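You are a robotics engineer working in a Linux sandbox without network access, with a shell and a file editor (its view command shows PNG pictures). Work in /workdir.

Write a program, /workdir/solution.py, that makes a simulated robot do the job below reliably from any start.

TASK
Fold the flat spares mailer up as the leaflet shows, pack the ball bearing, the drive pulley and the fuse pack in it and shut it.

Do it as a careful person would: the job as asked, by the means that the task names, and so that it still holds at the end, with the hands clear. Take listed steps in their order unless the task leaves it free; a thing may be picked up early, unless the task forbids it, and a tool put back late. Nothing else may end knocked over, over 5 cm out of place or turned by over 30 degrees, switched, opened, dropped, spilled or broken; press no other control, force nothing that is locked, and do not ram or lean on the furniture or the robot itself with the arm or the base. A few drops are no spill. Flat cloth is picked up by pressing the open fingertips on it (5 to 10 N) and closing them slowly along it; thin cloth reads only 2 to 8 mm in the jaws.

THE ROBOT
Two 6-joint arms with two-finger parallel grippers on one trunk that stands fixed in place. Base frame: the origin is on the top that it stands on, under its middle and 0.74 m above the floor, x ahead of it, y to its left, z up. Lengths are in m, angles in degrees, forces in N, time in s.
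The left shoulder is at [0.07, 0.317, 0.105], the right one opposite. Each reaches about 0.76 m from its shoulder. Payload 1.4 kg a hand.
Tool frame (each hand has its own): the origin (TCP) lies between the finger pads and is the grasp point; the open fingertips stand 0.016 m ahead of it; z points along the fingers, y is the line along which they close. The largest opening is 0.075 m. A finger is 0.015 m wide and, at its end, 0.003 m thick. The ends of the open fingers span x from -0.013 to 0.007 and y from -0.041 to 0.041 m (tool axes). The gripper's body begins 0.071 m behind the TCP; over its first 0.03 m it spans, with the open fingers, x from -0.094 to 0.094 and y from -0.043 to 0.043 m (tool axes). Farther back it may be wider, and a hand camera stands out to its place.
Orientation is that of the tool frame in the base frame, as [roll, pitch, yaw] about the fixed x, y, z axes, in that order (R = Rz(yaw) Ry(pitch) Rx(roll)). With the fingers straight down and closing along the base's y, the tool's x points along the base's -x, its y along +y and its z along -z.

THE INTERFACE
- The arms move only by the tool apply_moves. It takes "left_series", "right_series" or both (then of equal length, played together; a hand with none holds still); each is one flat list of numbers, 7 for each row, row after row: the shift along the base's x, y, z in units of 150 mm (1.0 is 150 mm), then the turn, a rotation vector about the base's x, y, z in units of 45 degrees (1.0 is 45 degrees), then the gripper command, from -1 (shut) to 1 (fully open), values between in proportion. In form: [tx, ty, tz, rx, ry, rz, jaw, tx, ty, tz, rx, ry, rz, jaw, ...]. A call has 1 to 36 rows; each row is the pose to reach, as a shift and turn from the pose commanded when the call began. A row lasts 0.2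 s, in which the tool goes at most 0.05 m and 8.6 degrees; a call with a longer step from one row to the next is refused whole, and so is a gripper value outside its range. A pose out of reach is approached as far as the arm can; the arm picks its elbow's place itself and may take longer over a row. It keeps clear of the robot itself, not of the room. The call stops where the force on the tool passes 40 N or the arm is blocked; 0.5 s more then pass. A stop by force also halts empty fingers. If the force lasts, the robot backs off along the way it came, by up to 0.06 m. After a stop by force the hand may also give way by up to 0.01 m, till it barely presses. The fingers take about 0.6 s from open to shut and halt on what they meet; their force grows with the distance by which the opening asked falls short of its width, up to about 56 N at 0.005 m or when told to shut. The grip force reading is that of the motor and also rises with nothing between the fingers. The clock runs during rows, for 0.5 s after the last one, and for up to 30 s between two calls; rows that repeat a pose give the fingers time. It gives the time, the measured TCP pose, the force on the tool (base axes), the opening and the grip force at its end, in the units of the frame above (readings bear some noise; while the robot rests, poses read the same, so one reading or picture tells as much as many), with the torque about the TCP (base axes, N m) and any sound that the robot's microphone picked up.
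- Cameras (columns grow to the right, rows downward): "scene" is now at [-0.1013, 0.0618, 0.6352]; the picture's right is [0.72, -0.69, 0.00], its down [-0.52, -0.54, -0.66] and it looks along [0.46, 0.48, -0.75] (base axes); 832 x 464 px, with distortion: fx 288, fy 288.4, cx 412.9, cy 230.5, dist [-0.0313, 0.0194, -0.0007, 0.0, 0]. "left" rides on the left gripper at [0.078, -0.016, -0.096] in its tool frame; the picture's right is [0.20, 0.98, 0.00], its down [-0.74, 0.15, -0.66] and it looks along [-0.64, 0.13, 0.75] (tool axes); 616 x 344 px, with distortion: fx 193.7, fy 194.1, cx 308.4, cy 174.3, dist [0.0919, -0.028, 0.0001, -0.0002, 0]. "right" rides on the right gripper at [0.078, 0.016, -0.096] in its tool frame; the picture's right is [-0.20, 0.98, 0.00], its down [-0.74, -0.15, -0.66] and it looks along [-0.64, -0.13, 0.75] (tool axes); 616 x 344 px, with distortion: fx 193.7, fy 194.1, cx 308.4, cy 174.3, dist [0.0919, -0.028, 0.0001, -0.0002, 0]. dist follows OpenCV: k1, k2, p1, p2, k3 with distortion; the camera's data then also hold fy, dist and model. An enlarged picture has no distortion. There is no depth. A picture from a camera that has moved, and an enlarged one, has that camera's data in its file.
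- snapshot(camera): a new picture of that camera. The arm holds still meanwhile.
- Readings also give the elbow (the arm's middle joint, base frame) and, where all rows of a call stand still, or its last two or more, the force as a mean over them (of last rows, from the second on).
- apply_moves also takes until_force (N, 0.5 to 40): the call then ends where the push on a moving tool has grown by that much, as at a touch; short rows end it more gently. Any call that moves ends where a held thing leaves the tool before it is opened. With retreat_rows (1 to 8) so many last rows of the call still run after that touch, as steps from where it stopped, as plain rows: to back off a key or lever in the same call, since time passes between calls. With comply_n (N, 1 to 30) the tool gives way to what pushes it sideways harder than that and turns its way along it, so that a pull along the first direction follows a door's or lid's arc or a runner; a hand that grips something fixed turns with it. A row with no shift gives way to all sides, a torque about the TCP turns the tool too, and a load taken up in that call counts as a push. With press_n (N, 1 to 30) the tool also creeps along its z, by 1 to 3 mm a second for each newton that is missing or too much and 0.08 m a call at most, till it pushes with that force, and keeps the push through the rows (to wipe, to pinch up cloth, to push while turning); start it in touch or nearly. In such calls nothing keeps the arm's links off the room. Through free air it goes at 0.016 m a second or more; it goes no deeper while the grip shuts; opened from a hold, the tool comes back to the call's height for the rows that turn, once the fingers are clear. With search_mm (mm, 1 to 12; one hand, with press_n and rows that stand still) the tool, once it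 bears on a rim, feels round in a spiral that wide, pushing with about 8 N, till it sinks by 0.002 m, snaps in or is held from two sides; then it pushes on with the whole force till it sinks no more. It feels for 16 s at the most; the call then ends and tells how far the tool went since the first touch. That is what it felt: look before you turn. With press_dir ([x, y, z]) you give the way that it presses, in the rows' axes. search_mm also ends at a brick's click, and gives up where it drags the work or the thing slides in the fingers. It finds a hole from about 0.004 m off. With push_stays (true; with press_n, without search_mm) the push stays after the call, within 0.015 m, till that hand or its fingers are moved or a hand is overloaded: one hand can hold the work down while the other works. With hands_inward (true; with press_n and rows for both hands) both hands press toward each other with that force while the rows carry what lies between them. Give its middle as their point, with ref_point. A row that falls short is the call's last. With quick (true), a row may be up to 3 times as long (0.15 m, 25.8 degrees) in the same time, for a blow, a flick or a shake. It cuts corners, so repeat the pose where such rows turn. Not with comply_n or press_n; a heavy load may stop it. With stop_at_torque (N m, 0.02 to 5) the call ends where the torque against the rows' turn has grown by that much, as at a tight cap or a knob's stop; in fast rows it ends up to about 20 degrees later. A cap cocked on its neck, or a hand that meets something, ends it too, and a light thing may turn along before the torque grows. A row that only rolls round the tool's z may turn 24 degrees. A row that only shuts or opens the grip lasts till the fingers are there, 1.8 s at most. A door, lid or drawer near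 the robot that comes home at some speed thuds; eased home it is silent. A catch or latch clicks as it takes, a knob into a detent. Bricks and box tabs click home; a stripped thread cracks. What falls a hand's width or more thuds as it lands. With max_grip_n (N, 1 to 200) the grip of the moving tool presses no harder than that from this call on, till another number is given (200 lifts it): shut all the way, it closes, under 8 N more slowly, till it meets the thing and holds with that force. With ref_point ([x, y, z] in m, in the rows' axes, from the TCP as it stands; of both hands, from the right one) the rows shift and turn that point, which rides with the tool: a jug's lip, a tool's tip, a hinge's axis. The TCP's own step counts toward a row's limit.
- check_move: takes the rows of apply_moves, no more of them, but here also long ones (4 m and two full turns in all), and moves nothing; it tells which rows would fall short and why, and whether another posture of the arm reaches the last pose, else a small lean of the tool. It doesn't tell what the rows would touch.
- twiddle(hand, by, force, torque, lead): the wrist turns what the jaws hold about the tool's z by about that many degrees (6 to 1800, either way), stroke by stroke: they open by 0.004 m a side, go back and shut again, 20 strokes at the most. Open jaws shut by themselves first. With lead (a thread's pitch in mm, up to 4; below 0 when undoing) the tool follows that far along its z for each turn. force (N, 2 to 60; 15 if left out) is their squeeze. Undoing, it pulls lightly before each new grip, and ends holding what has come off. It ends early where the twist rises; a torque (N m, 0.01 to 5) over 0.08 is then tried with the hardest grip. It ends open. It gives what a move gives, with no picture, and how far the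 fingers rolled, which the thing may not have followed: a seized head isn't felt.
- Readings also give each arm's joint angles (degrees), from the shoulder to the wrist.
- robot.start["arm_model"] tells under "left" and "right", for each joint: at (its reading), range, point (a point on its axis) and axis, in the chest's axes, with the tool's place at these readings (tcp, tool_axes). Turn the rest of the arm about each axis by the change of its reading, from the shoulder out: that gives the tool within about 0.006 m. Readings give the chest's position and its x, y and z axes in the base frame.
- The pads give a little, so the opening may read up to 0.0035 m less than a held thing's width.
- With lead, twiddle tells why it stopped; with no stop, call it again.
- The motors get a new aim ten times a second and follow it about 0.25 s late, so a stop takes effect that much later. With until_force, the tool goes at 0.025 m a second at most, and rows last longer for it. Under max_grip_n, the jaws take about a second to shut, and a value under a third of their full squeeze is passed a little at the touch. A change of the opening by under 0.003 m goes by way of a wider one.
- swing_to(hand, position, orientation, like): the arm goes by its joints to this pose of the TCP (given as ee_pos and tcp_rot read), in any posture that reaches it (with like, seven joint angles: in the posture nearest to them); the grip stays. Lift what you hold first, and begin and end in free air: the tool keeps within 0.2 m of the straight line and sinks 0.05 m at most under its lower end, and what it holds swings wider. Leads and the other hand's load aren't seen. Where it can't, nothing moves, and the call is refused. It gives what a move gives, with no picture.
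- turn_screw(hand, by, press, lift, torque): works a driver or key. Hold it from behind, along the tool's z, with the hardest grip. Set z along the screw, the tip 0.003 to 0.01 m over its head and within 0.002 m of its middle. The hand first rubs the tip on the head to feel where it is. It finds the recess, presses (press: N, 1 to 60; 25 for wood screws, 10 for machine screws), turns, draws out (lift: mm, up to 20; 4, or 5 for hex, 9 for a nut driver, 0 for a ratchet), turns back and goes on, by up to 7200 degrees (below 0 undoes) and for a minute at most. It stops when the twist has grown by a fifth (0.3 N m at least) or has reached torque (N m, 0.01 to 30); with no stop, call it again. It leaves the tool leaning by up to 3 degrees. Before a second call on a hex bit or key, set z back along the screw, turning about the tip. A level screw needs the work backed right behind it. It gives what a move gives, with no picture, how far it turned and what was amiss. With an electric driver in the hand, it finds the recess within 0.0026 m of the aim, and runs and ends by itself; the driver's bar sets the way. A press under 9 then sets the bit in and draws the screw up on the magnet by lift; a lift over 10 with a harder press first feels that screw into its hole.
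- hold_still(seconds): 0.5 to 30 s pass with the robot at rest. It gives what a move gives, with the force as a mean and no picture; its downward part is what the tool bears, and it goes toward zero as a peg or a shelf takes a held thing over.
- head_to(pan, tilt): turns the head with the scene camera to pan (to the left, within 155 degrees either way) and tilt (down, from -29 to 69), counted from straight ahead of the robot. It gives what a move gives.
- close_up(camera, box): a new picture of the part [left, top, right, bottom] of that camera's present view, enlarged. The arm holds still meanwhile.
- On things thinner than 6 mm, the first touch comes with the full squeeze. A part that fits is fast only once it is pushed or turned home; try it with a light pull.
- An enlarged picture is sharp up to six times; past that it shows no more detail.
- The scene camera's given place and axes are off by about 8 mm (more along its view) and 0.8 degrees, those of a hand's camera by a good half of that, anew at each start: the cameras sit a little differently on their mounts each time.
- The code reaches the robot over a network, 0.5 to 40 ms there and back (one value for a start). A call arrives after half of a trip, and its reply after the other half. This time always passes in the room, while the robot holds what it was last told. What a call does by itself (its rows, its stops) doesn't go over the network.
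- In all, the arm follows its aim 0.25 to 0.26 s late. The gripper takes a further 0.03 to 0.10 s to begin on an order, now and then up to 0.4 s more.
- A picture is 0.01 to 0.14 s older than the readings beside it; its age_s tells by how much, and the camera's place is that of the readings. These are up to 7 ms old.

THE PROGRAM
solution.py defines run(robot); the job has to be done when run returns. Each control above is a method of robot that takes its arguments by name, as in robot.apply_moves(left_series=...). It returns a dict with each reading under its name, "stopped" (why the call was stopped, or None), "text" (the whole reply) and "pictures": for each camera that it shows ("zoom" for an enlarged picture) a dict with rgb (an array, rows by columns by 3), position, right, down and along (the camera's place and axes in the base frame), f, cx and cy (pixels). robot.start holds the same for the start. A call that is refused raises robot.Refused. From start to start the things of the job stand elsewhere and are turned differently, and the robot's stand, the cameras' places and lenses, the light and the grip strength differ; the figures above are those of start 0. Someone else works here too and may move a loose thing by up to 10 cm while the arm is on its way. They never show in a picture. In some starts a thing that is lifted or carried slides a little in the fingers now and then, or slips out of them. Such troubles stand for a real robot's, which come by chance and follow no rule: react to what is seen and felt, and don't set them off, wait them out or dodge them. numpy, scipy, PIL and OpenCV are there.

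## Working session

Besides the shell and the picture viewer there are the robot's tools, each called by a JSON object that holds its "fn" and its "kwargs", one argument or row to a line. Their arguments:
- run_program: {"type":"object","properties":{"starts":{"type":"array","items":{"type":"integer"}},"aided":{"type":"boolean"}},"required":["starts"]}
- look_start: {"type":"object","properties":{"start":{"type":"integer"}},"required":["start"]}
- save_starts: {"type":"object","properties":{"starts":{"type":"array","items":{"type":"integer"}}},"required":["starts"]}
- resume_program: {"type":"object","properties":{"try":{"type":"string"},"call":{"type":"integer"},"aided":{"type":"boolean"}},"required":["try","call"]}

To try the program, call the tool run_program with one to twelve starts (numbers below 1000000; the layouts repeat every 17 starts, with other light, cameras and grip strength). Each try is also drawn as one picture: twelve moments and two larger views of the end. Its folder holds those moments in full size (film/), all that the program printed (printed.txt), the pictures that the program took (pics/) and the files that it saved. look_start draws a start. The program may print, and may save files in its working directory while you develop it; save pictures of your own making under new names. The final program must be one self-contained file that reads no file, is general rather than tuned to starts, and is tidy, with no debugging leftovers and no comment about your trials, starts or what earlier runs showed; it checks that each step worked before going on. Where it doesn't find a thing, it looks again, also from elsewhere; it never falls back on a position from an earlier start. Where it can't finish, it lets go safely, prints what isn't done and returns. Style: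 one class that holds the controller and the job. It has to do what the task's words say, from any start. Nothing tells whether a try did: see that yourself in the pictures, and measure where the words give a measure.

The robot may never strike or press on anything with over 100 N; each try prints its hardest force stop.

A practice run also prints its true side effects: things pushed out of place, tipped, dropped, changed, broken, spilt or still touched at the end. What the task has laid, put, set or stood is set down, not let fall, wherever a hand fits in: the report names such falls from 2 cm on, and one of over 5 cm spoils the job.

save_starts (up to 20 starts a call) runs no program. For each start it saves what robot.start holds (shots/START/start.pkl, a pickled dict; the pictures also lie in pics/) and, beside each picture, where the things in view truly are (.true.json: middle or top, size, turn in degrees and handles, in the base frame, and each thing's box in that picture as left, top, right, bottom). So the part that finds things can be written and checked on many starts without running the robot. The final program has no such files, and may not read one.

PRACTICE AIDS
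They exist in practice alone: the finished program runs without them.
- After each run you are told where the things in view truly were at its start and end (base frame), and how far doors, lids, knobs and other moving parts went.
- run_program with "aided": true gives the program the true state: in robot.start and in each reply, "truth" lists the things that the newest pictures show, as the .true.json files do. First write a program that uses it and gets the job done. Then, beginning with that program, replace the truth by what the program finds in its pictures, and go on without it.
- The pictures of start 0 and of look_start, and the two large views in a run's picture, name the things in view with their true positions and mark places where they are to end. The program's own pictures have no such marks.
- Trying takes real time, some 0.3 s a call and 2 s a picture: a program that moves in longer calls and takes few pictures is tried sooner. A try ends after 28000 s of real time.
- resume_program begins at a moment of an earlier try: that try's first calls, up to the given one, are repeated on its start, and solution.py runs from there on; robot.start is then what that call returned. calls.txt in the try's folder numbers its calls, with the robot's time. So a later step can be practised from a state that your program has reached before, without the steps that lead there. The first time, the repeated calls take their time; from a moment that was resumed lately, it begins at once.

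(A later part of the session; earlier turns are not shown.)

{"fn": "run_program", "kwargs": {
  "starts": [1101,1102,1103,1104,1105,1106,1107,1108,1109,1110,1111,1117]
}}

```text
start 1101: the program ran to its end; ended at 1203 s after 502 calls; force stops 0; side effects: none; picture: runs/109_start1101/film.png
truly, at the start (base frame, m): flat spares mailer middle [0.223, 0.242, 0.002], turned 95.0 degrees; ball bearing middle [0.364, 0.515, 0.009], turned -45.0 degrees; flat spares mailer inside top [0.221, 0.242, 0.003], turned 95.0 degrees; drive pulley middle [0.414, 0.117, 0.009], turned 46.0 degrees; fuse pack middle [0.282, 0.604, 0.009], turned -65.0 degrees; flat spares mailer inner wall middle [0.37, 0.255, 0.002], turned to -0.0 degrees (shut 90.0, open 0.0); flat spares mailer wall top middle [0.343, 0.253, 0.002], turned to -0.0 degrees (shut 90.0, open 0.0); flat spares mailer front wall middle [0.316, 0.25, 0.002], turned to -0.0 degrees (shut 90.0, open 0.0); flat spares mailer right front ear middle [0.307, 0.366, 0.002], turned to -0.0 degrees (shut 90.0, open 0.0); flat spares mailer left front ear middle [0.328, 0.135, 0.002], turned to -0.0 degrees (shut 90.0, open 0.0); flat spares mailer right side middle [0.213, 0.357, 0.002], turned to 0.0 degrees (shut 90.0, open 0.0); flat spares mailer left side middle [0.233, 0.127, 0.002], turned to 0.0 degrees (shut 90.0, open 0.0); flat spares mailer back wall middle [0.13, 0.234, 0.002], turned to -0.0 degrees (shut 90.0, open 0.0); flat spares mailer left back ear middle [0.141, 0.119, 0.002], turned to 0.0 degrees (shut 90.0, open 0.0); flat spares mailer lid middle [0.042, 0.226, 0.002], turned to -0.0 degrees (shut 90.0, open 0.0); flat spares mailer right lid wing middle [0.03,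 0.33, 0.002], turned to 0.0 degrees (shut 90.0, open 0.0)
truly, at the end (base frame, m): flat spares mailer middle [0.291, 0.014, 0.002], turned -95.0 degrees; ball bearing middle [0.277, 0.054, 0.012], turned 171.0 degrees; flat spares mailer inside top [0.293, 0.014, 0.003], turned -95.0 degrees; drive pulley middle [0.272, -0.024, 0.012], turned -39.0 degrees; fuse pack middle [0.322, 0.01, 0.012], turned 85.0 degrees; flat spares mailer left side middle [0.299, 0.106, 0.026], turned to 89.8 degrees (shut 90.0, open 0.0); flat spares mailer left lid wing middle [0.304, 0.101, 0.028], turned to 89.9 degrees (shut 90.0, open 0.0); flat spares mailer left front ear middle [0.231, 0.082, 0.026], turned to 89.6 degrees (shut 90.0, open 0.0); flat spares mailer left back ear middle [0.363, 0.073, 0.026], turned to 89.4 degrees (shut 90.0, open 0.0); flat spares mailer right side middle [0.283, -0.077, 0.026], turned to 89.8 degrees (shut 90.0, open 0.0); flat spares mailer right lid wing middle [0.289, -0.073, 0.028], turned to 90.3 degrees (shut 90.0, open 0.0); flat spares mailer wall top middle [0.225, 0.02, 0.049], turned to 91.6 degrees (shut 90.0, open 0.0); flat spares mailer lid middle [0.298, 0.014, 0.046], turned to 95.3 degrees (shut 90.0, open 0.0); flat spares mailer inner wall middle [0.229, 0.02, 0.026], turned to 87.6 degrees (shut 90.0, open 0.0); flat spares mailer front wall middle [0.222, 0.02, 0.026], turned to 89.4 degrees (shut 90.0, open 0.0); flat spares mailer lid flap middle [0.234, 0.019, 0.023], turned to 84.3 degrees (shut 90.0, open 0.0)
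truly, parts that move: flat spares mailer inner wall turns from 90 (shut) to 0 (open) degrees: -0 at the start, -0 to 140.1 on the way, 87.6 at the end; flat spares mailer wall top turns from 90 (shut) to 0 (open) degrees: -0 at the start, -0.3 to 93.6 on the way, 91.6 at the end; flat spares mailer front wall turns from 90 (shut) to 0 (open) degrees: -0 at the start, -0 to 90.6 on the way, 89.4 at the end; flat spares mailer right front ear turns from 90 (shut) to 0 (open) degrees: -0 at the start, -65.1 to 157.3 on the way, 89.6 at the end; flat spares mailer left front ear turns from 90 (shut) to 0 (open) degrees: -0 at the start, -51.2 to 157.7 on the way, 89.6 at the end; flat spares mailer right side turns from 90 (shut) to 0 (open) degrees: 0 at the start, 0 to 156.7 on the way, 89.8 at the end; flat spares mailer left side turns from 90 (shut) to 0 (open) degrees: 0 at the start, 0 to 152.6 on the way, 89.8 at the end; flat spares mailer back wall turns from 90 (shut) to 0 (open) degrees: -0 at the start, -0.8 to 87.6 on the way, 87.6 at the end
The mailer is folded, packed and shut.

start 1102: the program ran to its end; ended at 1157 s after 487 calls; force stops 0; side effects: none; picture: runs/109_start1102/film.png
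truly, at the start (base frame, m): flat spares mailer middle [0.269, 0.29, 0.002], turned 70.0 degrees; ball bearing middle [0.242, 0.493, 0.009], turned 123.0 degrees; flat spares mailer inside top [0.268, 0.29, 0.003], turned 70.0 degrees; drive pulley middle [0.238, 0.101, 0.009], turned 144.0 degrees; fuse pack middle [0.149, 0.597, 0.009], turned -25.0 degrees; flat spares mailer wall top middle [0.383, 0.248, 0.002], turned to -0.0 degrees (shut 90.0, open 0.0); flat spares mailer front wall middle [0.357, 0.258, 0.002], turned to -0.0 degrees (shut 90.0, open 0.0); flat spares mailer inner wall middle [0.408, 0.239, 0.002], turned to -0.0 degrees (shut 90.0, open 0.0); flat spares mailer right front ear middle [0.398, 0.366, 0.002], turned to -0.0 degrees (shut 90.0, open 0.0); flat spares mailer right side middle [0.309, 0.398, 0.002], turned to 0.0 degrees (shut 90.0, open 0.0); flat spares mailer left front ear middle [0.319, 0.149, 0.002], turned to -0.0 degrees (shut 90.0, open 0.0); flat spares mailer left side middle [0.23, 0.181, 0.002], turned to 0.0 degrees (shut 90.0, open 0.0); flat spares mailer back wall middle [0.182, 0.322, 0.002], turned to -0.0 degrees (shut 90.0, open 0.0); flat spares mailer left back ear middle [0.143, 0.213, 0.002], turned to 0.0 degrees (shut 90.0, open 0.0); flat spares mailer lid middle [0.099, 0.352, 0.002], turned to -0.0 degrees (shut 90.0, open 0.0); flat spares mailer right lid wing middle [0.132, 0.452, 0.002], turned to 0.0 degrees (shut 90.0, open 0.0)
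truly, at the end (base frame, m): flat spares mailer middle [0.291, 0.005, 0.002], turned -89.0 degrees; ball bearing middle [0.272, 0.047, 0.012], turned 64.0 degrees; flat spares mailer inside top [0.292, 0.005, 0.003], turned -89.0 degrees; drive pulley middle [0.277, -0.033, 0.012], turned -175.0 degrees; fuse pack middle [0.324, 0.006, 0.012], turned -89.0 degrees; flat spares mailer left side middle [0.289, 0.097, 0.026], turned to 89.8 degrees (shut 90.0, open 0.0); flat spares mailer left lid wing middle [0.294, 0.092, 0.028], turned to 89.9 degrees (shut 90.0, open 0.0); flat spares mailer right side middle [0.292, -0.086, 0.026], turned to 89.8 degrees (shut 90.0, open 0.0); flat spares mailer right lid wing middle [0.297, -0.082, 0.028], turned to 90.1 degrees (shut 90.0, open 0.0); flat spares mailer left front ear middle [0.224, 0.067, 0.026], turned to 89.6 degrees (shut 90.0, open 0.0); flat spares mailer left back ear middle [0.356, 0.071, 0.026], turned to 89.4 degrees (shut 90.0, open 0.0); flat spares mailer right front ear middle [0.226, -0.058, 0.026], turned to 89.6 degrees (shut 90.0, open 0.0); flat spares mailer right back ear middle [0.357, -0.058, 0.026], turned to 89.4 degrees (shut 90.0, open 0.0); flat spares mailer lid middle [0.298, 0.005, 0.046], turned to 95.3 degrees (shut 90.0, open 0.0); flat spares mailer wall top middle [0.225, 0.004, 0.05], turned to 90.0 degrees (shut 90.0, open 0.0); flat spares mailer inner wall middle [0.228, 0.004, 0.026], turned to 89.1 degrees (shut 90.0, open 0.0)
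truly, parts that move: flat spares mailer wall top turns from 90 (shut) to 0 (open) degrees: -0 at the start, -0.3 to 92.8 on the way, 90 at the end; flat spares mailer front wall turns from 90 (shut) to 0 (open) degrees: -0 at the start, -0 to 90.7 on the way, 89.4 at the end; flat spares mailer inner wall turns from 90 (shut) to 0 (open) degrees: -0 at the start, -0 to 138.5 on the way, 89.1 at the end; flat spares mailer right front ear turns from 90 (shut) to 0 (open) degrees: -0 at the start, -37.9 to 157.7 on the way, 89.6 at the end; flat spares mailer right side turns from 90 (shut) to 0 (open) degrees: 0 at the start, 0 to 149 on the way, 89.8 at the end; flat spares mailer left front ear turns from 90 (shut) to 0 (open) degrees: -0 at the start, -32.1 to 158.6 on the way, 89.6 at the end; flat spares mailer left side turns from 90 (shut) to 0 (open) degrees: 0 at the start, 0 to 147.7 on the way, 89.8 at the end; flat spares mailer back wall turns from 90 (shut) to 0 (open) degrees: -0 at the start, -0.8 to 87.5 on the way, 87.5 at the end
The mailer is folded, packed and shut.

start 1103: the program ran to its end; ended at 1139 s after 490 calls; force stops 0; side effects: none; picture: runs/109_start1103/film.png
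truly, at the start (base frame, m): flat spares mailer middle [0.257, 0.215, 0.002], turned 20.0 degrees; ball bearing middle [0.406, 0.395, 0.009], turned 0.0 degrees; flat spares mailer inside top [0.256, 0.217, 0.003], turned 20.0 degrees; drive pulley middle [0.439, 0.276, 0.009], turned -13.0 degrees; fuse pack middle [0.351, 0.535, 0.009], turned -95.0 degrees; flat spares mailer right side middle [0.366, 0.254, 0.002], turned to 0.0 degrees (shut 90.0, open 0.0); flat spares mailer right back ear middle [0.334, 0.342, 0.002], turned to 0.0 degrees (shut 90.0, open 0.0); flat spares mailer right front ear middle [0.398, 0.165, 0.002], turned to -0.0 degrees (shut 90.0, open 0.0); flat spares mailer right lid wing middle [0.293, 0.424, 0.002], turned to 0.0 degrees (shut 90.0, open 0.0); flat spares mailer back wall middle [0.225, 0.303, 0.002], turned to -0.0 degrees (shut 90.0, open 0.0); flat spares mailer front wall middle [0.289, 0.127, 0.002], turned to -0.0 degrees (shut 90.0, open 0.0); flat spares mailer wall top middle [0.298, 0.102, 0.002], turned to -0.0 degrees (shut 90.0, open 0.0); flat spares mailer lid middle [0.195, 0.385, 0.002], turned to -0.0 degrees (shut 90.0, open 0.0); flat spares mailer inner wall middle [0.307, 0.076, 0.002], turned to 0.0 degrees (shut 90.0, open 0.0); flat spares mailer left side middle [0.148, 0.176, 0.002], turned to 0.0 degrees (shut 90.0, open 0.0); flat spares mailer left back ear middle [0.117, 0.263, 0.002], turned to 0.0 degrees (shut 90.0, open 0.0)
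truly, at the end (base frame, m): flat spares mailer middle [0.28, 0.001, 0.002], turned -89.0 degrees; ball bearing middle [0.26, 0.041, 0.012], turned -119.0 degrees; flat spares mailer inside top [0.281, 0.001, 0.003], turned -89.0 degrees; drive pulley middle [0.265, -0.038, 0.012], turned -112.0 degrees; fuse pack middle [0.312, 0.001, 0.012], turned 91.0 degrees; flat spares mailer right side middle [0.282, -0.09, 0.026], turned to 90.5 degrees (shut 90.0, open 0.0); flat spares mailer left side middle [0.278, 0.093, 0.026], turned to 89.8 degrees (shut 90.0, open 0.0); flat spares mailer right lid wing middle [0.287, -0.086, 0.028], turned to 88.0 degrees (shut 90.0, open 0.0); flat spares mailer left lid wing middle [0.283, 0.089, 0.028], turned to 87.8 degrees (shut 90.0, open 0.0); flat spares mailer right front ear middle [0.215, -0.062, 0.025], turned to 89.6 degrees (shut 90.0, open 0.0); flat spares mailer left back ear middle [0.344, 0.067, 0.026], turned to 89.4 degrees (shut 90.0, open 0.0); flat spares mailer right back ear middle [0.347, -0.062, 0.025], turned to 89.5 degrees (shut 90.0, open 0.0); flat spares mailer wall top middle [0.214, 0.0, 0.049], turned to 91.7 degrees (shut 90.0, open 0.0); flat spares mailer lid middle [0.287, 0.001, 0.046], turned to 95.3 degrees (shut 90.0, open 0.0); flat spares mailer inner wall middle [0.217, 0.0, 0.026], turned to 87.4 degrees (shut 90.0, open 0.0); flat spares mailer lid flap middle [0.222, 0.0, 0.023], turned to 84.3 degrees (shut 90.0, open 0.0)
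truly, parts that move: flat spares mailer right side turns from 90 (shut) to 0 (open) degrees: 0 at the start, 0 to 152 on the way, 90.5 at the end; flat spares mailer right back ear turns from 90 (shut) to 0 (open) degrees: 0 at the start, -49 to 155.3 on the way, 89.5 at the end; flat spares mailer right front ear turns from 90 (shut) to 0 (open) degrees: -0 at the start, -49 to 158.6 on the way, 89.6 at the end; flat spares mailer right lid wing turns from 90 (shut) to 0 (open) degrees: 0 at the start, 0 to 149 on the way, 88 at the end; flat spares mailer back wall turns from 90 (shut) to 0 (open) degrees: -0 at the start, -0.8 to 87.5 on the way, 87.5 at the end; flat spares mailer front wall turns from 90 (shut) to 0 (open) degrees: -0 at the start, -0.2 to 90.7 on the way, 89.4 at the end; flat spares mailer wall top turns from 90 (shut) to 0 (open) degrees: -0 at the start, -0.5 to 93.7 on the way, 91.7 at the end; flat spares mailer lid turns from 90 (shut) to 0 (open) degrees: -0 at the start, -1.4 to 95.4 on the way, 95.3 at the end
The mailer is folded, packed and shut.

start 1104: the program ran to its end; ended at 1242 s after 552 calls; force stops 1, the hardest at 40 N; side effects: none; picture: runs/109_start1104/film.png
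truly, at the start (base frame, m): flat spares mailer middle [0.208, 0.143, 0.002], turned 60.0 degrees; ball bearing middle [0.38, 0.452, 0.009], turned 107.0 degrees; flat spares mailer inside top [0.206, 0.144, 0.003], turned 60.0 degrees; drive pulley middle [0.392, 0.009, 0.009], turned -170.0 degrees; fuse pack middle [0.171, 0.511, 0.009], turned 73.0 degrees; flat spares mailer right front ear middle [0.348, 0.196, 0.002], turned to -0.0 degrees (shut 90.0, open 0.0); flat spares mailer right side middle [0.265, 0.243, 0.002], turned to 0.0 degrees (shut 90.0, open 0.0); flat spares mailer right back ear middle [0.185, 0.289, 0.002], turned to 0.0 degrees (shut 90.0, open 0.0); flat spares mailer front wall middle [0.289, 0.097, 0.002], turned to -0.0 degrees (shut 90.0, open 0.0); flat spares mailer wall top middle [0.313, 0.083, 0.002], turned to -0.0 degrees (shut 90.0, open 0.0); flat spares mailer inner wall middle [0.336, 0.07, 0.002], turned to -0.0 degrees (shut 90.0, open 0.0); flat spares mailer back wall middle [0.127, 0.189, 0.002], turned to -0.0 degrees (shut 90.0, open 0.0); flat spares mailer right lid wing middle [0.1, 0.326, 0.002], turned to 0.0 degrees (shut 90.0, open 0.0); flat spares mailer left front ear middle [0.233, -0.004, 0.002], turned to -0.0 degrees (shut 90.0, open 0.0); flat spares mailer left side middle [0.15, 0.043, 0.002], turned to 0.0 degrees (shut 90.0, open 0.0); flat spares mailer lid middle [0.051, 0.233, 0.002], turned to -0.0 degrees (shut 90.0, open 0.0)
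truly, at the end (base frame, m): flat spares mailer middle [0.287, 0.019, 0.002], turned -90.0 degrees; ball bearing middle [0.265, 0.059, 0.012], turned 87.0 degrees; flat spares mailer inside top [0.288, 0.019, 0.003], turned -90.0 degrees; drive pulley middle [0.27, -0.019, 0.012], turned 133.0 degrees; fuse pack middle [0.317, 0.021, 0.012], turned -90.0 degrees; flat spares mailer left side middle [0.286, 0.111, 0.026], turned to 89.8 degrees (shut 90.0, open 0.0); flat spares mailer left lid wing middle [0.292, 0.106, 0.028], turned to 89.5 degrees (shut 90.0, open 0.0); flat spares mailer right side middle [0.287, -0.072, 0.026], turned to 90.0 degrees (shut 90.0, open 0.0); flat spares mailer right lid wing middle [0.292, -0.068, 0.028], turned to 90.3 degrees (shut 90.0, open 0.0); flat spares mailer left front ear middle [0.221, 0.081, 0.026], turned to 89.6 degrees (shut 90.0, open 0.0); flat spares mailer left back ear middle [0.352, 0.084, 0.026], turned to 89.4 degrees (shut 90.0, open 0.0); flat spares mailer right front ear middle [0.221, -0.043, 0.026], turned to 89.6 degrees (shut 90.0, open 0.0); flat spares mailer right back ear middle [0.353, -0.045, 0.025], turned to 89.4 degrees (shut 90.0, open 0.0); flat spares mailer wall top middle [0.221, 0.019, 0.05], turned to 90.4 degrees (shut 90.0, open 0.0); flat spares mailer lid middle [0.294, 0.019, 0.046], turned to 95.3 degrees (shut 90.0, open 0.0); flat spares mailer inner wall middle [0.224, 0.019, 0.026], turned to 88.8 degrees (shut 90.0, open 0.0)
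truly, parts that move: flat spares mailer right front ear turns from 90 (shut) to 0 (open) degrees: -0 at the start, -46.5 to 157.1 on the way, 89.6 at the end; flat spares mailer right side turns from 90 (shut) to 0 (open) degrees: 0 at the start, 0 to 151.2 on the way, 90 at the end; flat spares mailer right back ear turns from 90 (shut) to 0 (open) degrees: 0 at the start, -46.4 to 157 on the way, 89.4 at the end; flat spares mailer front wall turns from 90 (shut) to 0 (open) degrees: -0 at the start, -0 to 90.7 on the way, 89.4 at the end; flat spares mailer wall top turns from 90 (shut) to 0 (open) degrees: -0 at the start, -0.2 to 92.6 on the way, 90.4 at the end; flat spares mailer inner wall turns from 90 (shut) to 0 (open) degrees: -0 at the start, -0 to 138.7 on the way, 88.8 at the end; flat spares mailer back wall turns from 90 (shut) to 0 (open) degrees: -0 at the start, -0.9 to 87.6 on the way, 87.6 at the end; flat spares mailer right lid wing turns from 90 (shut) to 0 (open) degrees: 0 at the start, 0 to 152.6 on the way, 90.3 at the end
A step was cut short: a hand fell short of its path
A step was cut short: a hand fell short of its path
A step was cut short: the drive pulley has moved
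The mailer is folded, packed and shut.

start 1105: the program ran to its end; ended at 1592 s after 668 calls; force stops 0; side effects: none; picture: runs/109_start1105/film.png
truly, at the start (base frame, m): flat spares mailer middle [0.2, 0.208, 0.002], turned 95.0 degrees; ball bearing middle [0.303, 0.433, 0.009], turned 164.0 degrees; flat spares mailer inside top [0.198, 0.208, 0.003], turned 95.0 degrees; drive pulley middle [0.269, 0.004, 0.009], turned 158.0 degrees; fuse pack middle [0.357, 0.532, 0.009], turned -174.0 degrees; leaflet middle [-0.041, 0.591, 0.133], turned 78.0 degrees; flat spares mailer right side middle [0.19, 0.323, 0.002], turned to 0.0 degrees (shut 90.0, open 0.0); flat spares mailer right back ear middle [0.098, 0.315, 0.002], turned to 0.0 degrees (shut 90.0, open 0.0); flat spares mailer right front ear middle [0.284, 0.331, 0.002], turned to -0.0 degrees (shut 90.0, open 0.0); flat spares mailer right lid wing middle [0.007, 0.297, 0.002], turned to 0.0 degrees (shut 90.0, open 0.0); flat spares mailer back wall middle [0.107, 0.2, 0.002], turned to -0.0 degrees (shut 90.0, open 0.0); flat spares mailer front wall middle [0.293, 0.216, 0.002], turned to -0.0 degrees (shut 90.0, open 0.0); flat spares mailer wall top middle [0.32, 0.218, 0.002], turned to -0.0 degrees (shut 90.0, open 0.0); flat spares mailer inner wall middle [0.347, 0.221, 0.002], turned to -0.0 degrees (shut 90.0, open 0.0); flat spares mailer lid middle [0.019, 0.192, 0.002], turned to -0.0 degrees (shut 90.0, open 0.0); flat spares mailer left front ear middle [0.304, 0.101, 0.002], turned to -0.0 degrees (shut 90.0, open 0.0)
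truly, at the end (base frame, m): flat spares mailer middle [0.181, 0.131, 0.002], turned -161.0 degrees; ball bearing middle [0.213, 0.152, 0.012], turned 79.0 degrees; flat spares mailer inside top [0.181, 0.13, 0.003], turned -161.0 degrees; drive pulley middle [0.136, 0.121, 0.012], turned -48.0 degrees; fuse pack middle [0.194, 0.093, 0.012], turned 30.0 degrees; flat spares mailer left front ear middle [0.219, 0.214, 0.026], turned to 89.9 degrees (shut 90.0, open 0.0); flat spares mailer wall top middle [0.16, 0.194, 0.05], turned to 84.8 degrees (shut 90.0, open 0.0); flat spares mailer left side middle [0.268, 0.161, 0.026], turned to 88.9 degrees (shut 90.0, open 0.0); flat spares mailer front wall middle [0.159, 0.197, 0.026], turned to 89.4 degrees (shut 90.0, open 0.0); flat spares mailer inner wall middle [0.161, 0.19, 0.027], turned to 94.4 degrees (shut 90.0, open 0.0); flat spares mailer left back ear middle [0.263, 0.091, 0.026], turned to 93.3 degrees (shut 90.0, open 0.0); flat spares mailer left lid wing middle [0.305, 0.041, 0.087], turned to 85.1 degrees (shut 90.0, open 0.0); flat spares mailer right side middle [0.094, 0.102, 0.026], turned to 89.5 degrees (shut 90.0, open 0.0); flat spares mailer back wall middle [0.21, 0.044, 0.01], turned to 20.4 degrees (shut 90.0, open 0.0); flat spares mailer right back ear middle [0.14, 0.05, 0.026], turned to 93.0 degrees (shut 90.0, open 0.0); flat spares mailer lid flap middle [0.229, -0.012, 0.148], turned to 74.1 degrees (shut 90.0, open 0.0)
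truly, parts that move: flat spares mailer right side turns from 90 (shut) to 0 (open) degrees: 0 at the start, 0 to 158.5 on the way, 89.5 at the end; flat spares mailer right back ear turns from 90 (shut) to 0 (open) degrees: 0 at the start, -71.2 to 156.3 on the way, 93 at the end; flat spares mailer right front ear turns from 90 (shut) to 0 (open) degrees: -0 at the start, -71.2 to 156.9 on the way, 89.6 at the end; flat spares mailer right lid wing turns from 90 (shut) to 0 (open) degrees: 0 at the start, 0 to 150.8 on the way, 88.9 at the end; flat spares mailer back wall turns from 90 (shut) to 0 (open) degrees: -0 at the start, -0.9 to 85.3 on the way, 20.4 at the end; flat spares mailer front wall turns from 90 (shut) to 0 (open) degrees: -0 at the start, -0 to 90.7 on the way, 89.4 at the end; flat spares mailer wall top turns from 90 (shut) to 0 (open) degrees: -0 at the start, -0 to 92.5 on the way, 84.8 at the end; flat spares mailer inner wall turns from 90 (shut) to 0 (open) degrees: -0 at the start, -0 to 139.2 on the way, 94.4 at the end
A step was cut short: the drive pulley has moved
A step was cut short: stopped in row 2 (left hand): the held thing left the tool; the commanded pose is now the measured one
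A step was cut short: stopped in row 12 (left hand): the held thing left the tool; the commanded pose is now the measured one
A step was cut short: the ball bearing has moved
A step was cut short: the lid does not go down level
Stopped: the mailer is not to be made out. Not done: shutting the lid.

start 1106: the program ran to its end; ended at 1338 s after 649 calls; force stops 0; side effects: none; picture: runs/109_start1106/film.png
truly, at the start (base frame, m): flat spares mailer middle [0.145, -0.132, 0.002], turned 98.0 degrees; ball bearing middle [0.367, 0.086, 0.009], turned -63.0 degrees; flat spares mailer inside top [0.143, -0.132, 0.003], turned 98.0 degrees; drive pulley middle [0.378, -0.23, 0.009], turned -45.0 degrees; fuse pack middle [0.344, 0.182, 0.009], turned -97.0 degrees; flat spares mailer left front ear middle [0.255, -0.233, 0.002], turned to -0.0 degrees (shut 90.0, open 0.0); flat spares mailer inner wall middle [0.291, -0.111, 0.002], turned to -0.0 degrees (shut 90.0, open 0.0); flat spares mailer wall top middle [0.264, -0.115, 0.002], turned to -0.0 degrees (shut 90.0, open 0.0); flat spares mailer front wall middle [0.237, -0.119, 0.002], turned to -0.0 degrees (shut 90.0, open 0.0); flat spares mailer left side middle [0.161, -0.246, 0.002], turned to 0.0 degrees (shut 90.0, open 0.0); flat spares mailer left back ear middle [0.069, -0.259, 0.002], turned to 0.0 degrees (shut 90.0, open 0.0); flat spares mailer right front ear middle [0.223, -0.004, 0.002], turned to -0.0 degrees (shut 90.0, open 0.0); flat spares mailer back wall middle [0.052, -0.145, 0.002], turned to -0.0 degrees (shut 90.0, open 0.0); flat spares mailer right side middle [0.129, -0.017, 0.002], turned to 0.0 degrees (shut 90.0, open 0.0); flat spares mailer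 left lid wing middle [-0.023, -0.261, 0.002], turned to 0.0 degrees (shut 90.0, open 0.0)
truly, at the end (base frame, m): flat spares mailer middle [0.278, 0.019, 0.002], turned -92.0 degrees; ball bearing middle [0.261, 0.059, 0.012], turned -139.0 degrees; flat spares mailer inside top [0.28, 0.019, 0.003], turned -92.0 degrees; drive pulley middle [0.26, -0.02, 0.012], turned -73.0 degrees; fuse pack middle [0.312, 0.019, 0.012], turned 89.0 degrees; flat spares mailer left side middle [0.282, 0.111, 0.026], turned to 89.8 degrees (shut 90.0, open 0.0); flat spares mailer left lid wing middle [0.287, 0.106, 0.028], turned to 89.4 degrees (shut 90.0, open 0.0); flat spares mailer right side middle [0.275, -0.072, 0.026], turned to 90.0 degrees (shut 90.0, open 0.0); flat spares mailer right lid wing middle [0.28, -0.068, 0.028], turned to 90.2 degrees (shut 90.0, open 0.0); flat spares mailer left front ear middle [0.215, 0.084, 0.026], turned to 89.6 degrees (shut 90.0, open 0.0); flat spares mailer left back ear middle [0.347, 0.082, 0.026], turned to 89.4 degrees (shut 90.0, open 0.0); flat spares mailer right front ear middle [0.21, -0.04, 0.026], turned to 89.6 degrees (shut 90.0, open 0.0); flat spares mailer right back ear middle [0.342, -0.048, 0.026], turned to 89.4 degrees (shut 90.0, open 0.0); flat spares mailer lid middle [0.286, 0.019, 0.046], turned to 95.3 degrees (shut 90.0, open 0.0); flat spares mailer wall top middle [0.212, 0.022, 0.05], turned to 91.0 degrees (shut 90.0, open 0.0); flat spares mailer inner wall middle [0.216, 0.022, 0.026], turned to 88.1 degrees (shut 90.0, open 0.0)
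truly, parts that move: flat spares mailer left front ear turns from 90 (shut) to 0 (open) degrees: -0 at the start, -38.5 to 157.7 on the way, 89.6 at the end; flat spares mailer inner wall turns from 90 (shut) to 0 (open) degrees: -0 at the start, -0 to 138.8 on the way, 88.1 at the end; flat spares mailer wall top turns from 90 (shut) to 0 (open) degrees: -0 at the start, -0.1 to 93 on the way, 91 at the end; flat spares mailer front wall turns from 90 (shut) to 0 (open) degrees: -0 at the start, -0 to 90.7 on the way, 89.4 at the end; flat spares mailer left side turns from 90 (shut) to 0 (open) degrees: 0 at the start, 0 to 149.1 on the way, 89.8 at the end; flat spares mailer left back ear turns from 90 (shut) to 0 (open) degrees: 0 at the start, -38.4 to 154.9 on the way, 89.4 at the end; flat spares mailer right front ear turns from 90 (shut) to 0 (open) degrees: -0 at the start, -57.6 to 157.6 on the way, 89.6 at the end; flat spares mailer back wall turns from 90 (shut) to 0 (open) degrees: -0 at the start, -0.9 to 87.5 on the way, 87.5 at the end
A step was cut short: a hand fell short of its path
A step was cut short: stopped in row 10 (left hand): the held thing left the tool; the commanded pose is now the measured one
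A step was cut short: the ball bearing has moved
The mailer is folded, packed and shut.

start 1107: the program ran to its end; ended at 1136 s after 488 calls; force stops 0; side effects: none; picture: runs/109_start1107/film.png
truly, at the start (base frame, m): flat spares mailer middle [0.254, 0.2, 0.002], turned 94.0 degrees; ball bearing middle [0.405, 0.453, 0.009], turned 162.0 degrees; flat spares mailer inside top [0.252, 0.199, 0.003], turned 94.0 degrees; drive pulley middle [0.432, -0.058, 0.009], turned 132.0 degrees; fuse pack middle [0.292, 0.459, 0.009], turned -107.0 degrees; leaflet middle [0.094, 0.65, 0.133], turned 77.0 degrees; flat spares mailer right side middle [0.245, 0.315, 0.002], turned to 0.0 degrees (shut 90.0, open 0.0); flat spares mailer right back ear middle [0.153, 0.308, 0.002], turned to 0.0 degrees (shut 90.0, open 0.0); flat spares mailer right front ear middle [0.34, 0.322, 0.002], turned to -0.0 degrees (shut 90.0, open 0.0); flat spares mailer right lid wing middle [0.062, 0.291, 0.002], turned to 0.0 degrees (shut 90.0, open 0.0); flat spares mailer left front ear middle [0.357, 0.091, 0.002], turned to -0.0 degrees (shut 90.0, open 0.0); flat spares mailer left side middle [0.262, 0.084, 0.002], turned to 0.0 degrees (shut 90.0, open 0.0); flat spares mailer back wall middle [0.161, 0.193, 0.002], turned to -0.0 degrees (shut 90.0, open 0.0)
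truly, at the end (base frame, m): flat spares mailer middle [0.295, -0.002, 0.002], turned -94.0 degrees; ball bearing middle [0.279, 0.038, 0.012], turned 40.0 degrees; flat spares mailer inside top [0.297, -0.002, 0.003], turned -94.0 degrees; drive pulley middle [0.273, -0.041, 0.012], turned -152.0 degrees; fuse pack middle [0.326, -0.005, 0.012], turned 86.0 degrees; flat spares mailer right side middle [0.29, -0.094, 0.026], turned to 89.8 degrees (shut 90.0, open 0.0); flat spares mailer right lid wing middle [0.295, -0.09, 0.028], turned to 89.3 degrees (shut 90.0, open 0.0); flat spares mailer left side middle [0.301, 0.089, 0.026], turned to 89.8 degrees (shut 90.0, open 0.0); flat spares mailer left lid wing middle [0.306, 0.085, 0.028], turned to 89.4 degrees (shut 90.0, open 0.0); flat spares mailer right front ear middle [0.226, -0.06, 0.026], turned to 89.6 degrees (shut 90.0, open 0.0); flat spares mailer right back ear middle [0.357, -0.071, 0.026], turned to 89.5 degrees (shut 90.0, open 0.0); flat spares mailer left back ear middle [0.365, 0.058, 0.026], turned to 89.5 degrees (shut 90.0, open 0.0); flat spares mailer wall top middle [0.229, 0.002, 0.05], turned to 89.6 degrees (shut 90.0, open 0.0); flat spares mailer lid middle [0.302, -0.003, 0.046], turned to 95.3 degrees (shut 90.0, open 0.0); flat spares mailer inner wall middle [0.233, 0.002, 0.026], turned to 89.6 degrees (shut 90.0, open 0.0); flat spares mailer front wall middle [0.226, 0.002, 0.026], turned to 89.4 degrees (shut 90.0, open 0.0)
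truly, parts that move: flat spares mailer right side turns from 90 (shut) to 0 (open) degrees: 0 at the start, 0 to 146.8 on the way, 89.8 at the end; flat spares mailer right back ear turns from 90 (shut) to 0 (open) degrees: 0 at the start, -28.1 to 156 on the way, 89.5 at the end; flat spares mailer right front ear turns from 90 (shut) to 0 (open) degrees: -0 at the start, -28.1 to 157.2 on the way, 89.6 at the end; flat spares mailer right lid wing turns from 90 (shut) to 0 (open) degrees: 0 at the start, 0 to 150.8 on the way, 89.3 at the end; flat spares mailer left front ear turns from 90 (shut) to 0 (open) degrees: -0 at the start, -59.9 to 156.7 on the way, 89.6 at the end; flat spares mailer left side turns from 90 (shut) to 0 (open) degrees: 0 at the start, -0.1 to 155.1 on the way, 89.8 at the end; flat spares mailer back wall turns from 90 (shut) to 0 (open) degrees: -0 at the start, -0.9 to 87.6 on the way, 87.6 at the end; flat spares mailer left back ear turns from 90 (shut) to 0 (open) degrees: 0 at the start, -59.8 to 156.3 on the way, 89.5 at the end
The mailer is folded, packed and shut.

start 1108: the program ran to its end; ended at 1177 s after 549 calls; force stops 0; side effects: none; picture: runs/109_start1108/film.png
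truly, at the start (base frame, m): flat spares mailer middle [0.251, -0.016, 0.002], turned 106.0 degrees; ball bearing middle [0.285, 0.24, 0.009], turned 78.0 degrees; flat spares mailer inside top [0.25, -0.017, 0.003], turned 106.0 degrees; drive pulley middle [0.282, -0.204, 0.009], turned -61.0 degrees; fuse pack middle [0.197, 0.356, 0.009], turned -122.0 degrees; flat spares mailer right front ear middle [0.31, 0.121, 0.002], turned to -0.0 degrees (shut 90.0, open 0.0); flat spares mailer left front ear middle [0.375, -0.101, 0.002], turned to -0.0 degrees (shut 90.0, open 0.0); flat spares mailer left side middle [0.283, -0.127, 0.002], turned to 0.0 degrees (shut 90.0, open 0.0); flat spares mailer left back ear middle [0.194, -0.153, 0.002], turned to 0.0 degrees (shut 90.0, open 0.0); flat spares mailer right side middle [0.219, 0.095, 0.002], turned to 0.0 degrees (shut 90.0, open 0.0); flat spares mailer inner wall middle [0.393, 0.025, 0.002], turned to -0.0 degrees (shut 90.0, open 0.0); flat spares mailer wall top middle [0.367, 0.017, 0.002], turned to -0.0 degrees (shut 90.0, open 0.0); flat spares mailer front wall middle [0.341, 0.01, 0.002], turned to -0.0 degrees (shut 90.0, open 0.0); flat spares mailer left lid wing middle [0.104, -0.168, 0.002], turned to 0.0 degrees (shut 90.0, open 0.0); flat spares mailer back wall middle [0.162, -0.042, 0.002], turned to -0.0 degrees (shut 90.0, open 0.0); flat spares mailer right back ear middle [0.13, 0.069, 0.002], turned to 0.0 degrees (shut 90.0, open 0.0)
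truly, at the end (base frame, m): flat spares mailer middle [0.284, 0.014, 0.002], turned -92.0 degrees; ball bearing middle [0.27, 0.054, 0.012], turned 95.0 degrees; flat spares mailer inside top [0.285, 0.014, 0.003], turned -92.0 degrees; drive pulley middle [0.273, -0.025, 0.012], turned -82.0 degrees; fuse pack middle [0.318, 0.008, 0.012], turned 93.0 degrees; flat spares mailer left side middle [0.287, 0.105, 0.026], turned to 89.8 degrees (shut 90.0, open 0.0); flat spares mailer left lid wing middle [0.292, 0.101, 0.028], turned to 89.9 degrees (shut 90.0, open 0.0); flat spares mailer left front ear middle [0.22, 0.079, 0.026], turned to 89.6 degrees (shut 90.0, open 0.0); flat spares mailer right side middle [0.28, -0.078, 0.026], turned to 90.3 degrees (shut 90.0, open 0.0); flat spares mailer right lid wing middle [0.285, -0.073, 0.028], turned to 89.9 degrees (shut 90.0, open 0.0); flat spares mailer left back ear middle [0.352, 0.076, 0.026], turned to 89.4 degrees (shut 90.0, open 0.0); flat spares mailer right front ear middle [0.215, -0.046, 0.025], turned to 89.6 degrees (shut 90.0, open 0.0); flat spares mailer right back ear middle [0.347, -0.053, 0.025], turned to 89.4 degrees (shut 90.0, open 0.0); flat spares mailer wall top middle [0.218, 0.016, 0.049], turned to 92.8 degrees (shut 90.0, open 0.0); flat spares mailer lid middle [0.291, 0.013, 0.046], turned to 95.4 degrees (shut 90.0, open 0.0); flat spares mailer inner wall middle [0.221, 0.016, 0.026], turned to 86.3 degrees (shut 90.0, open 0.0)
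truly, parts that move: flat spares mailer right front ear turns from 90 (shut) to 0 (open) degrees: -0 at the start, -62.7 to 158.7 on the way, 89.6 at the end; flat spares mailer left front ear turns from 90 (shut) to 0 (open) degrees: -0 at the start, -27.9 to 159.6 on the way, 89.6 at the end; flat spares mailer left side turns from 90 (shut) to 0 (open) degrees: 0 at the start, 0 to 146.2 on the way, 89.8 at the end; flat spares mailer left back ear turns from 90 (shut) to 0 (open) degrees: 0 at the start, -27.9 to 155.5 on the way, 89.4 at the end; flat spares mailer right side turns from 90 (shut) to 0 (open) degrees: 0 at the start, 0 to 156.1 on the way, 90.3 at the end; flat spares mailer inner wall turns from 90 (shut) to 0 (open) degrees: -0 at the start, -0 to 138.6 on the way, 86.3 at the end; flat spares mailer wall top turns from 90 (shut) to 0 (open) degrees: -0 at the start, -0.2 to 94.9 on the way, 92.8 at the end; flat spares mailer front wall turns from 90 (shut) to 0 (open) degrees: -0 at the start, -0.7 to 90.7 on the way, 89.4 at the end
The mailer is folded, packed and shut.

start 1109: the program ran to its end; ended at 163 s after 125 calls; force stops 0; side effects: none; picture: runs/109_start1109/film.png
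truly, at the start (base frame, m): flat spares mailer middle [0.258, 0.089, 0.002], turned -12.0 degrees; ball bearing middle [0.223, 0.487, 0.009], turned 112.0 degrees; flat spares mailer inside top [0.258, 0.09, 0.003], turned -12.0 degrees; drive pulley middle [0.384, -0.153, 0.009], turned -179.0 degrees; fuse pack middle [0.193, 0.609, 0.009], turned 1.0 degrees; flat spares mailer right lid wing middle [0.398, 0.248, 0.002], turned to 0.0 degrees (shut 90.0, open 0.0); flat spares mailer lid flap middle [0.312, 0.348, 0.002], turned to 0.0 degrees (shut 90.0, open 0.0); flat spares mailer lid middle [0.295, 0.266, 0.002], turned to -0.0 degrees (shut 90.0, open 0.0); flat spares mailer right back ear middle [0.39, 0.156, 0.002], turned to 0.0 degrees (shut 90.0, open 0.0); flat spares mailer back wall middle [0.277, 0.18, 0.002], turned to -0.0 degrees (shut 90.0, open 0.0); flat spares mailer left lid wing middle [0.193, 0.29, 0.002], turned to 0.0 degrees (shut 90.0, open 0.0); flat spares mailer right side middle [0.371, 0.065, 0.002], turned to 0.0 degrees (shut 90.0, open 0.0); flat spares mailer left back ear middle [0.164, 0.203, 0.002], turned to 0.0 degrees (shut 90.0, open 0.0); flat spares mailer right front ear middle [0.352, -0.028, 0.002], turned to -0.0 degrees (shut 90.0, open 0.0); flat spares mailer inner wall middle [0.228, -0.056, 0.002], turned to 0.0 degrees (shut 90.0, open 0.0); flat spares mailer left side middle [0.145, 0.112, 0.002], turned to 0.0 degrees (shut 90.0, open 0.0)
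truly, at the end (base frame, m): flat spares mailer middle [0.291, 0.014, 0.002], turned -84.0 degrees; ball bearing middle [0.223, 0.487, 0.009], turned 112.0 degrees; flat spares mailer inside top [0.293, 0.014, 0.003], turned -84.0 degrees; drive pulley middle [0.227, -0.32, 0.009], turned 61.0 degrees; flat spares mailer left side middle [0.28, 0.129, 0.002], turned to 0.0 degrees (shut 90.0, open 0.0); flat spares mailer left front ear middle [0.185, 0.119, 0.002], turned to 0.1 degrees (shut 90.0, open 0.0); flat spares mailer right front ear middle [0.208, -0.11, 0.002], turned to -0.0 degrees (shut 90.0, open 0.0); flat spares mailer left back ear middle [0.372, 0.138, 0.002], turned to 0.2 degrees (shut 90.0, open 0.0); flat spares mailer right side middle [0.302, -0.101, 0.002], turned to 0.0 degrees (shut 90.0, open 0.0); flat spares mailer left lid wing middle [0.464, 0.136, 0.002], turned to 0.2 degrees (shut 90.0, open 0.0); flat spares mailer right back ear middle [0.394, -0.092, 0.002], turned to 0.1 degrees (shut 90.0, open 0.0); flat spares mailer front wall middle [0.198, 0.005, 0.002], turned to 0.1 degrees (shut 90.0, open 0.0); flat spares mailer wall top middle [0.171, 0.002, 0.002], turned to -0.0 degrees (shut 90.0, open 0.0); flat spares mailer back wall middle [0.384, 0.023, 0.002], turned to 0.1 degrees (shut 90.0, open 0.0); flat spares mailer inner wall middle [0.144, -0.001, 0.002], turned to 0.0 degrees (shut 90.0, open 0.0); flat spares mailer right lid wing middle [0.484, -0.073, 0.002], turned to 0.2 degrees (shut 90.0, open 0.0)
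truly, parts that move: flat spares mailer right lid wing turns from 90 (shut) to 0 (open) degrees: 0 at the start, 0 to 0.2 on the way, 0.2 at the end; flat spares mailer lid flap turns from 90 (shut) to 0 (open) degrees: 0 at the start, 0 to 0.4 on the way, 0.4 at the end; flat spares mailer lid turns from 90 (shut) to 0 (open) degrees: -0 at the start, -0.1 to -0 on the way, -0.1 at the end; flat spares mailer right back ear turns from 90 (shut) to 0 (open) degrees: 0 at the start, 0 to 0.1 on the way, 0.1 at the end; flat spares mailer back wall turns from 90 (shut) to 0 (open) degrees: -0 at the start, -0 to 0.1 on the way, 0.1 at the end; flat spares mailer left lid wing turns from 90 (shut) to 0 (open) degrees: 0 at the start, 0 to 0.2 on the way, 0.2 at the end; flat spares mailer right side turns from 90 (shut) to 0 (open) degrees: 0 at the start, 0 to 0.1 on the way, 0 at the end; flat spares mailer left back ear turns from 90 (shut) to 0 (open) degrees: 0 at the start, 0 to 0.2 on the way, 0.2 at the end
Stopped: the blank is not to be seen. Not done: laying out the blank, the sides, the ears, the front wall, the back wall and the flap, the wings, packing the parts, shutting the lid.

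start 1110: the program ran to its end; ended at 1213 s after 511 calls; force stops 0; side effects: none; picture: runs/109_start1110/film.png
truly, at the start (base frame, m): flat spares mailer middle [0.223, 0.298, 0.002], turned 98.0 degrees; ball bearing middle [0.293, 0.485, 0.009], turned -24.0 degrees; flat spares mailer inside top [0.222, 0.298, 0.003], turned 98.0 degrees; drive pulley middle [0.34, 0.026, 0.009], turned 76.0 degrees; fuse pack middle [0.4, 0.509, 0.009], turned 132.0 degrees; leaflet middle [0.048, 0.646, 0.133], turned 94.0 degrees; flat spares mailer right side middle [0.208, 0.412, 0.002], turned to 0.0 degrees (shut 90.0, open 0.0); flat spares mailer right front ear middle [0.302, 0.425, 0.002], turned to -0.0 degrees (shut 90.0, open 0.0); flat spares mailer right back ear middle [0.116, 0.4, 0.002], turned to 0.0 degrees (shut 90.0, open 0.0); flat spares mailer right lid wing middle [0.027, 0.377, 0.002], turned to 0.0 degrees (shut 90.0, open 0.0); flat spares mailer front wall middle [0.316, 0.31, 0.002], turned to -0.0 degrees (shut 90.0, open 0.0); flat spares mailer back wall middle [0.131, 0.285, 0.002], turned to -0.0 degrees (shut 90.0, open 0.0); flat spares mailer wall top middle [0.343, 0.314, 0.002], turned to -0.0 degrees (shut 90.0, open 0.0); flat spares mailer inner wall middle [0.369, 0.318, 0.002], turned to -0.0 degrees (shut 90.0, open 0.0); flat spares mailer lid middle [0.044, 0.274, 0.002], turned to -0.0 degrees (shut 90.0, open 0.0); flat spares mailer lid flap middle [-0.039, 0.262, 0.002], turned to 0.0 degrees (shut 90.0, open 0.0)
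truly, at the end (base frame, m): flat spares mailer middle [0.289, 0.018, 0.002], turned -95.0 degrees; ball bearing middle [0.269, 0.057, 0.012], turned -70.0 degrees; flat spares mailer inside top [0.291, 0.018, 0.003], turned -95.0 degrees; drive pulley middle [0.267, -0.02, 0.012], turned 9.0 degrees; fuse pack middle [0.315, 0.015, 0.012], turned -96.0 degrees; flat spares mailer left side middle [0.298, 0.11, 0.026], turned to 89.8 degrees (shut 90.0, open 0.0); flat spares mailer left lid wing middle [0.302, 0.105, 0.028], turned to 88.3 degrees (shut 90.0, open 0.0); flat spares mailer right side middle [0.281, -0.073, 0.026], turned to 89.8 degrees (shut 90.0, open 0.0); flat spares mailer right lid wing middle [0.286, -0.069, 0.028], turned to 88.6 degrees (shut 90.0, open 0.0); flat spares mailer left back ear middle [0.361, 0.077, 0.026], turned to 89.4 degrees (shut 90.0, open 0.0); flat spares mailer right front ear middle [0.218, -0.038, 0.026], turned to 89.6 degrees (shut 90.0, open 0.0); flat spares mailer right back ear middle [0.349, -0.052, 0.026], turned to 89.5 degrees (shut 90.0, open 0.0); flat spares mailer wall top middle [0.223, 0.025, 0.05], turned to 89.6 degrees (shut 90.0, open 0.0); flat spares mailer inner wall middle [0.227, 0.024, 0.026], turned to 89.5 degrees (shut 90.0, open 0.0); flat spares mailer front wall middle [0.22, 0.025, 0.026], turned to 89.4 degrees (shut 90.0, open 0.0); flat spares mailer lid flap middle [0.232, 0.024, 0.023], turned to 84.3 degrees (shut 90.0, open 0.0)
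truly, parts that move: flat spares mailer right side turns from 90 (shut) to 0 (open) degrees: 0 at the start, 0 to 146.7 on the way, 89.8 at the end; flat spares mailer right front ear turns from 90 (shut) to 0 (open) degrees: -0 at the start, -27.9 to 156.7 on the way, 89.6 at the end; flat spares mailer right back ear turns from 90 (shut) to 0 (open) degrees: 0 at the start, -27.9 to 156.7 on the way, 89.5 at the end; flat spares mailer right lid wing turns from 90 (shut) to 0 (open) degrees: 0 at the start, 0 to 149.8 on the way, 88.6 at the end; flat spares mailer front wall turns from 90 (shut) to 0 (open) degrees: -0 at the start, -0 to 90.7 on the way, 89.4 at the end; flat spares mailer back wall turns from 90 (shut) to 0 (open) degrees: -0 at the start, -1 to 87.5 on the way, 87.5 at the end; flat spares mailer wall top turns from 90 (shut) to 0 (open) degrees: -0 at the start, -0 to 91.7 on the way, 89.6 at the end; flat spares mailer inner wall turns from 90 (shut) to 0 (open) degrees: -0 at the start, -0 to 139.6 on the way, 89.5 at the end
A step was cut short: the fingers missed the left wing
The mailer is folded, packed and shut.

start 1111: the program ran to its end; ended at 1237 s after 551 calls; force stops 0; side effects: none; picture: runs/109_start1111/film.png
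truly, at the start (base frame, m): flat spares mailer middle [0.229, -0.296, 0.002], turned 169.0 degrees; ball bearing middle [0.02, -0.149, 0.009], turned 140.0 degrees; flat spares mailer inside top [0.228, -0.298, 0.003], turned 169.0 degrees; drive pulley middle [0.343, -0.527, 0.009], turned 26.0 degrees; fuse pack middle [0.253, -0.021, 0.009], turned -166.0 degrees; flat spares mailer left side middle [0.342, -0.318, 0.002], turned to 0.0 degrees (shut 90.0, open 0.0); flat spares mailer left front ear middle [0.36, -0.225, 0.002], turned to -0.0 degrees (shut 90.0, open 0.0); flat spares mailer left back ear middle [0.324, -0.409, 0.002], turned to 0.0 degrees (shut 90.0, open 0.0); flat spares mailer front wall middle [0.247, -0.204, 0.002], turned to -0.0 degrees (shut 90.0, open 0.0); flat spares mailer wall top middle [0.252, -0.178, 0.002], turned to -0.0 degrees (shut 90.0, open 0.0); flat spares mailer inner wall middle [0.257, -0.151, 0.002], turned to 0.0 degrees (shut 90.0, open 0.0); flat spares mailer back wall middle [0.211, -0.388, 0.002], turned to -0.0 degrees (shut 90.0, open 0.0); flat spares mailer left lid wing middle [0.297, -0.497, 0.002], turned to 0.0 degrees (shut 90.0, open 0.0); flat spares mailer lid middle [0.194, -0.474, 0.002], turned to -0.0 degrees (shut 90.0, open 0.0); flat spares mailer right side middle [0.115, -0.274, 0.002], turned to 0.0 degrees (shut 90.0, open 0.0); flat spares mailer right front ear middle [0.134, -0.181, 0.002], turned to -0.0 degrees (shut 90.0, open 0.0)
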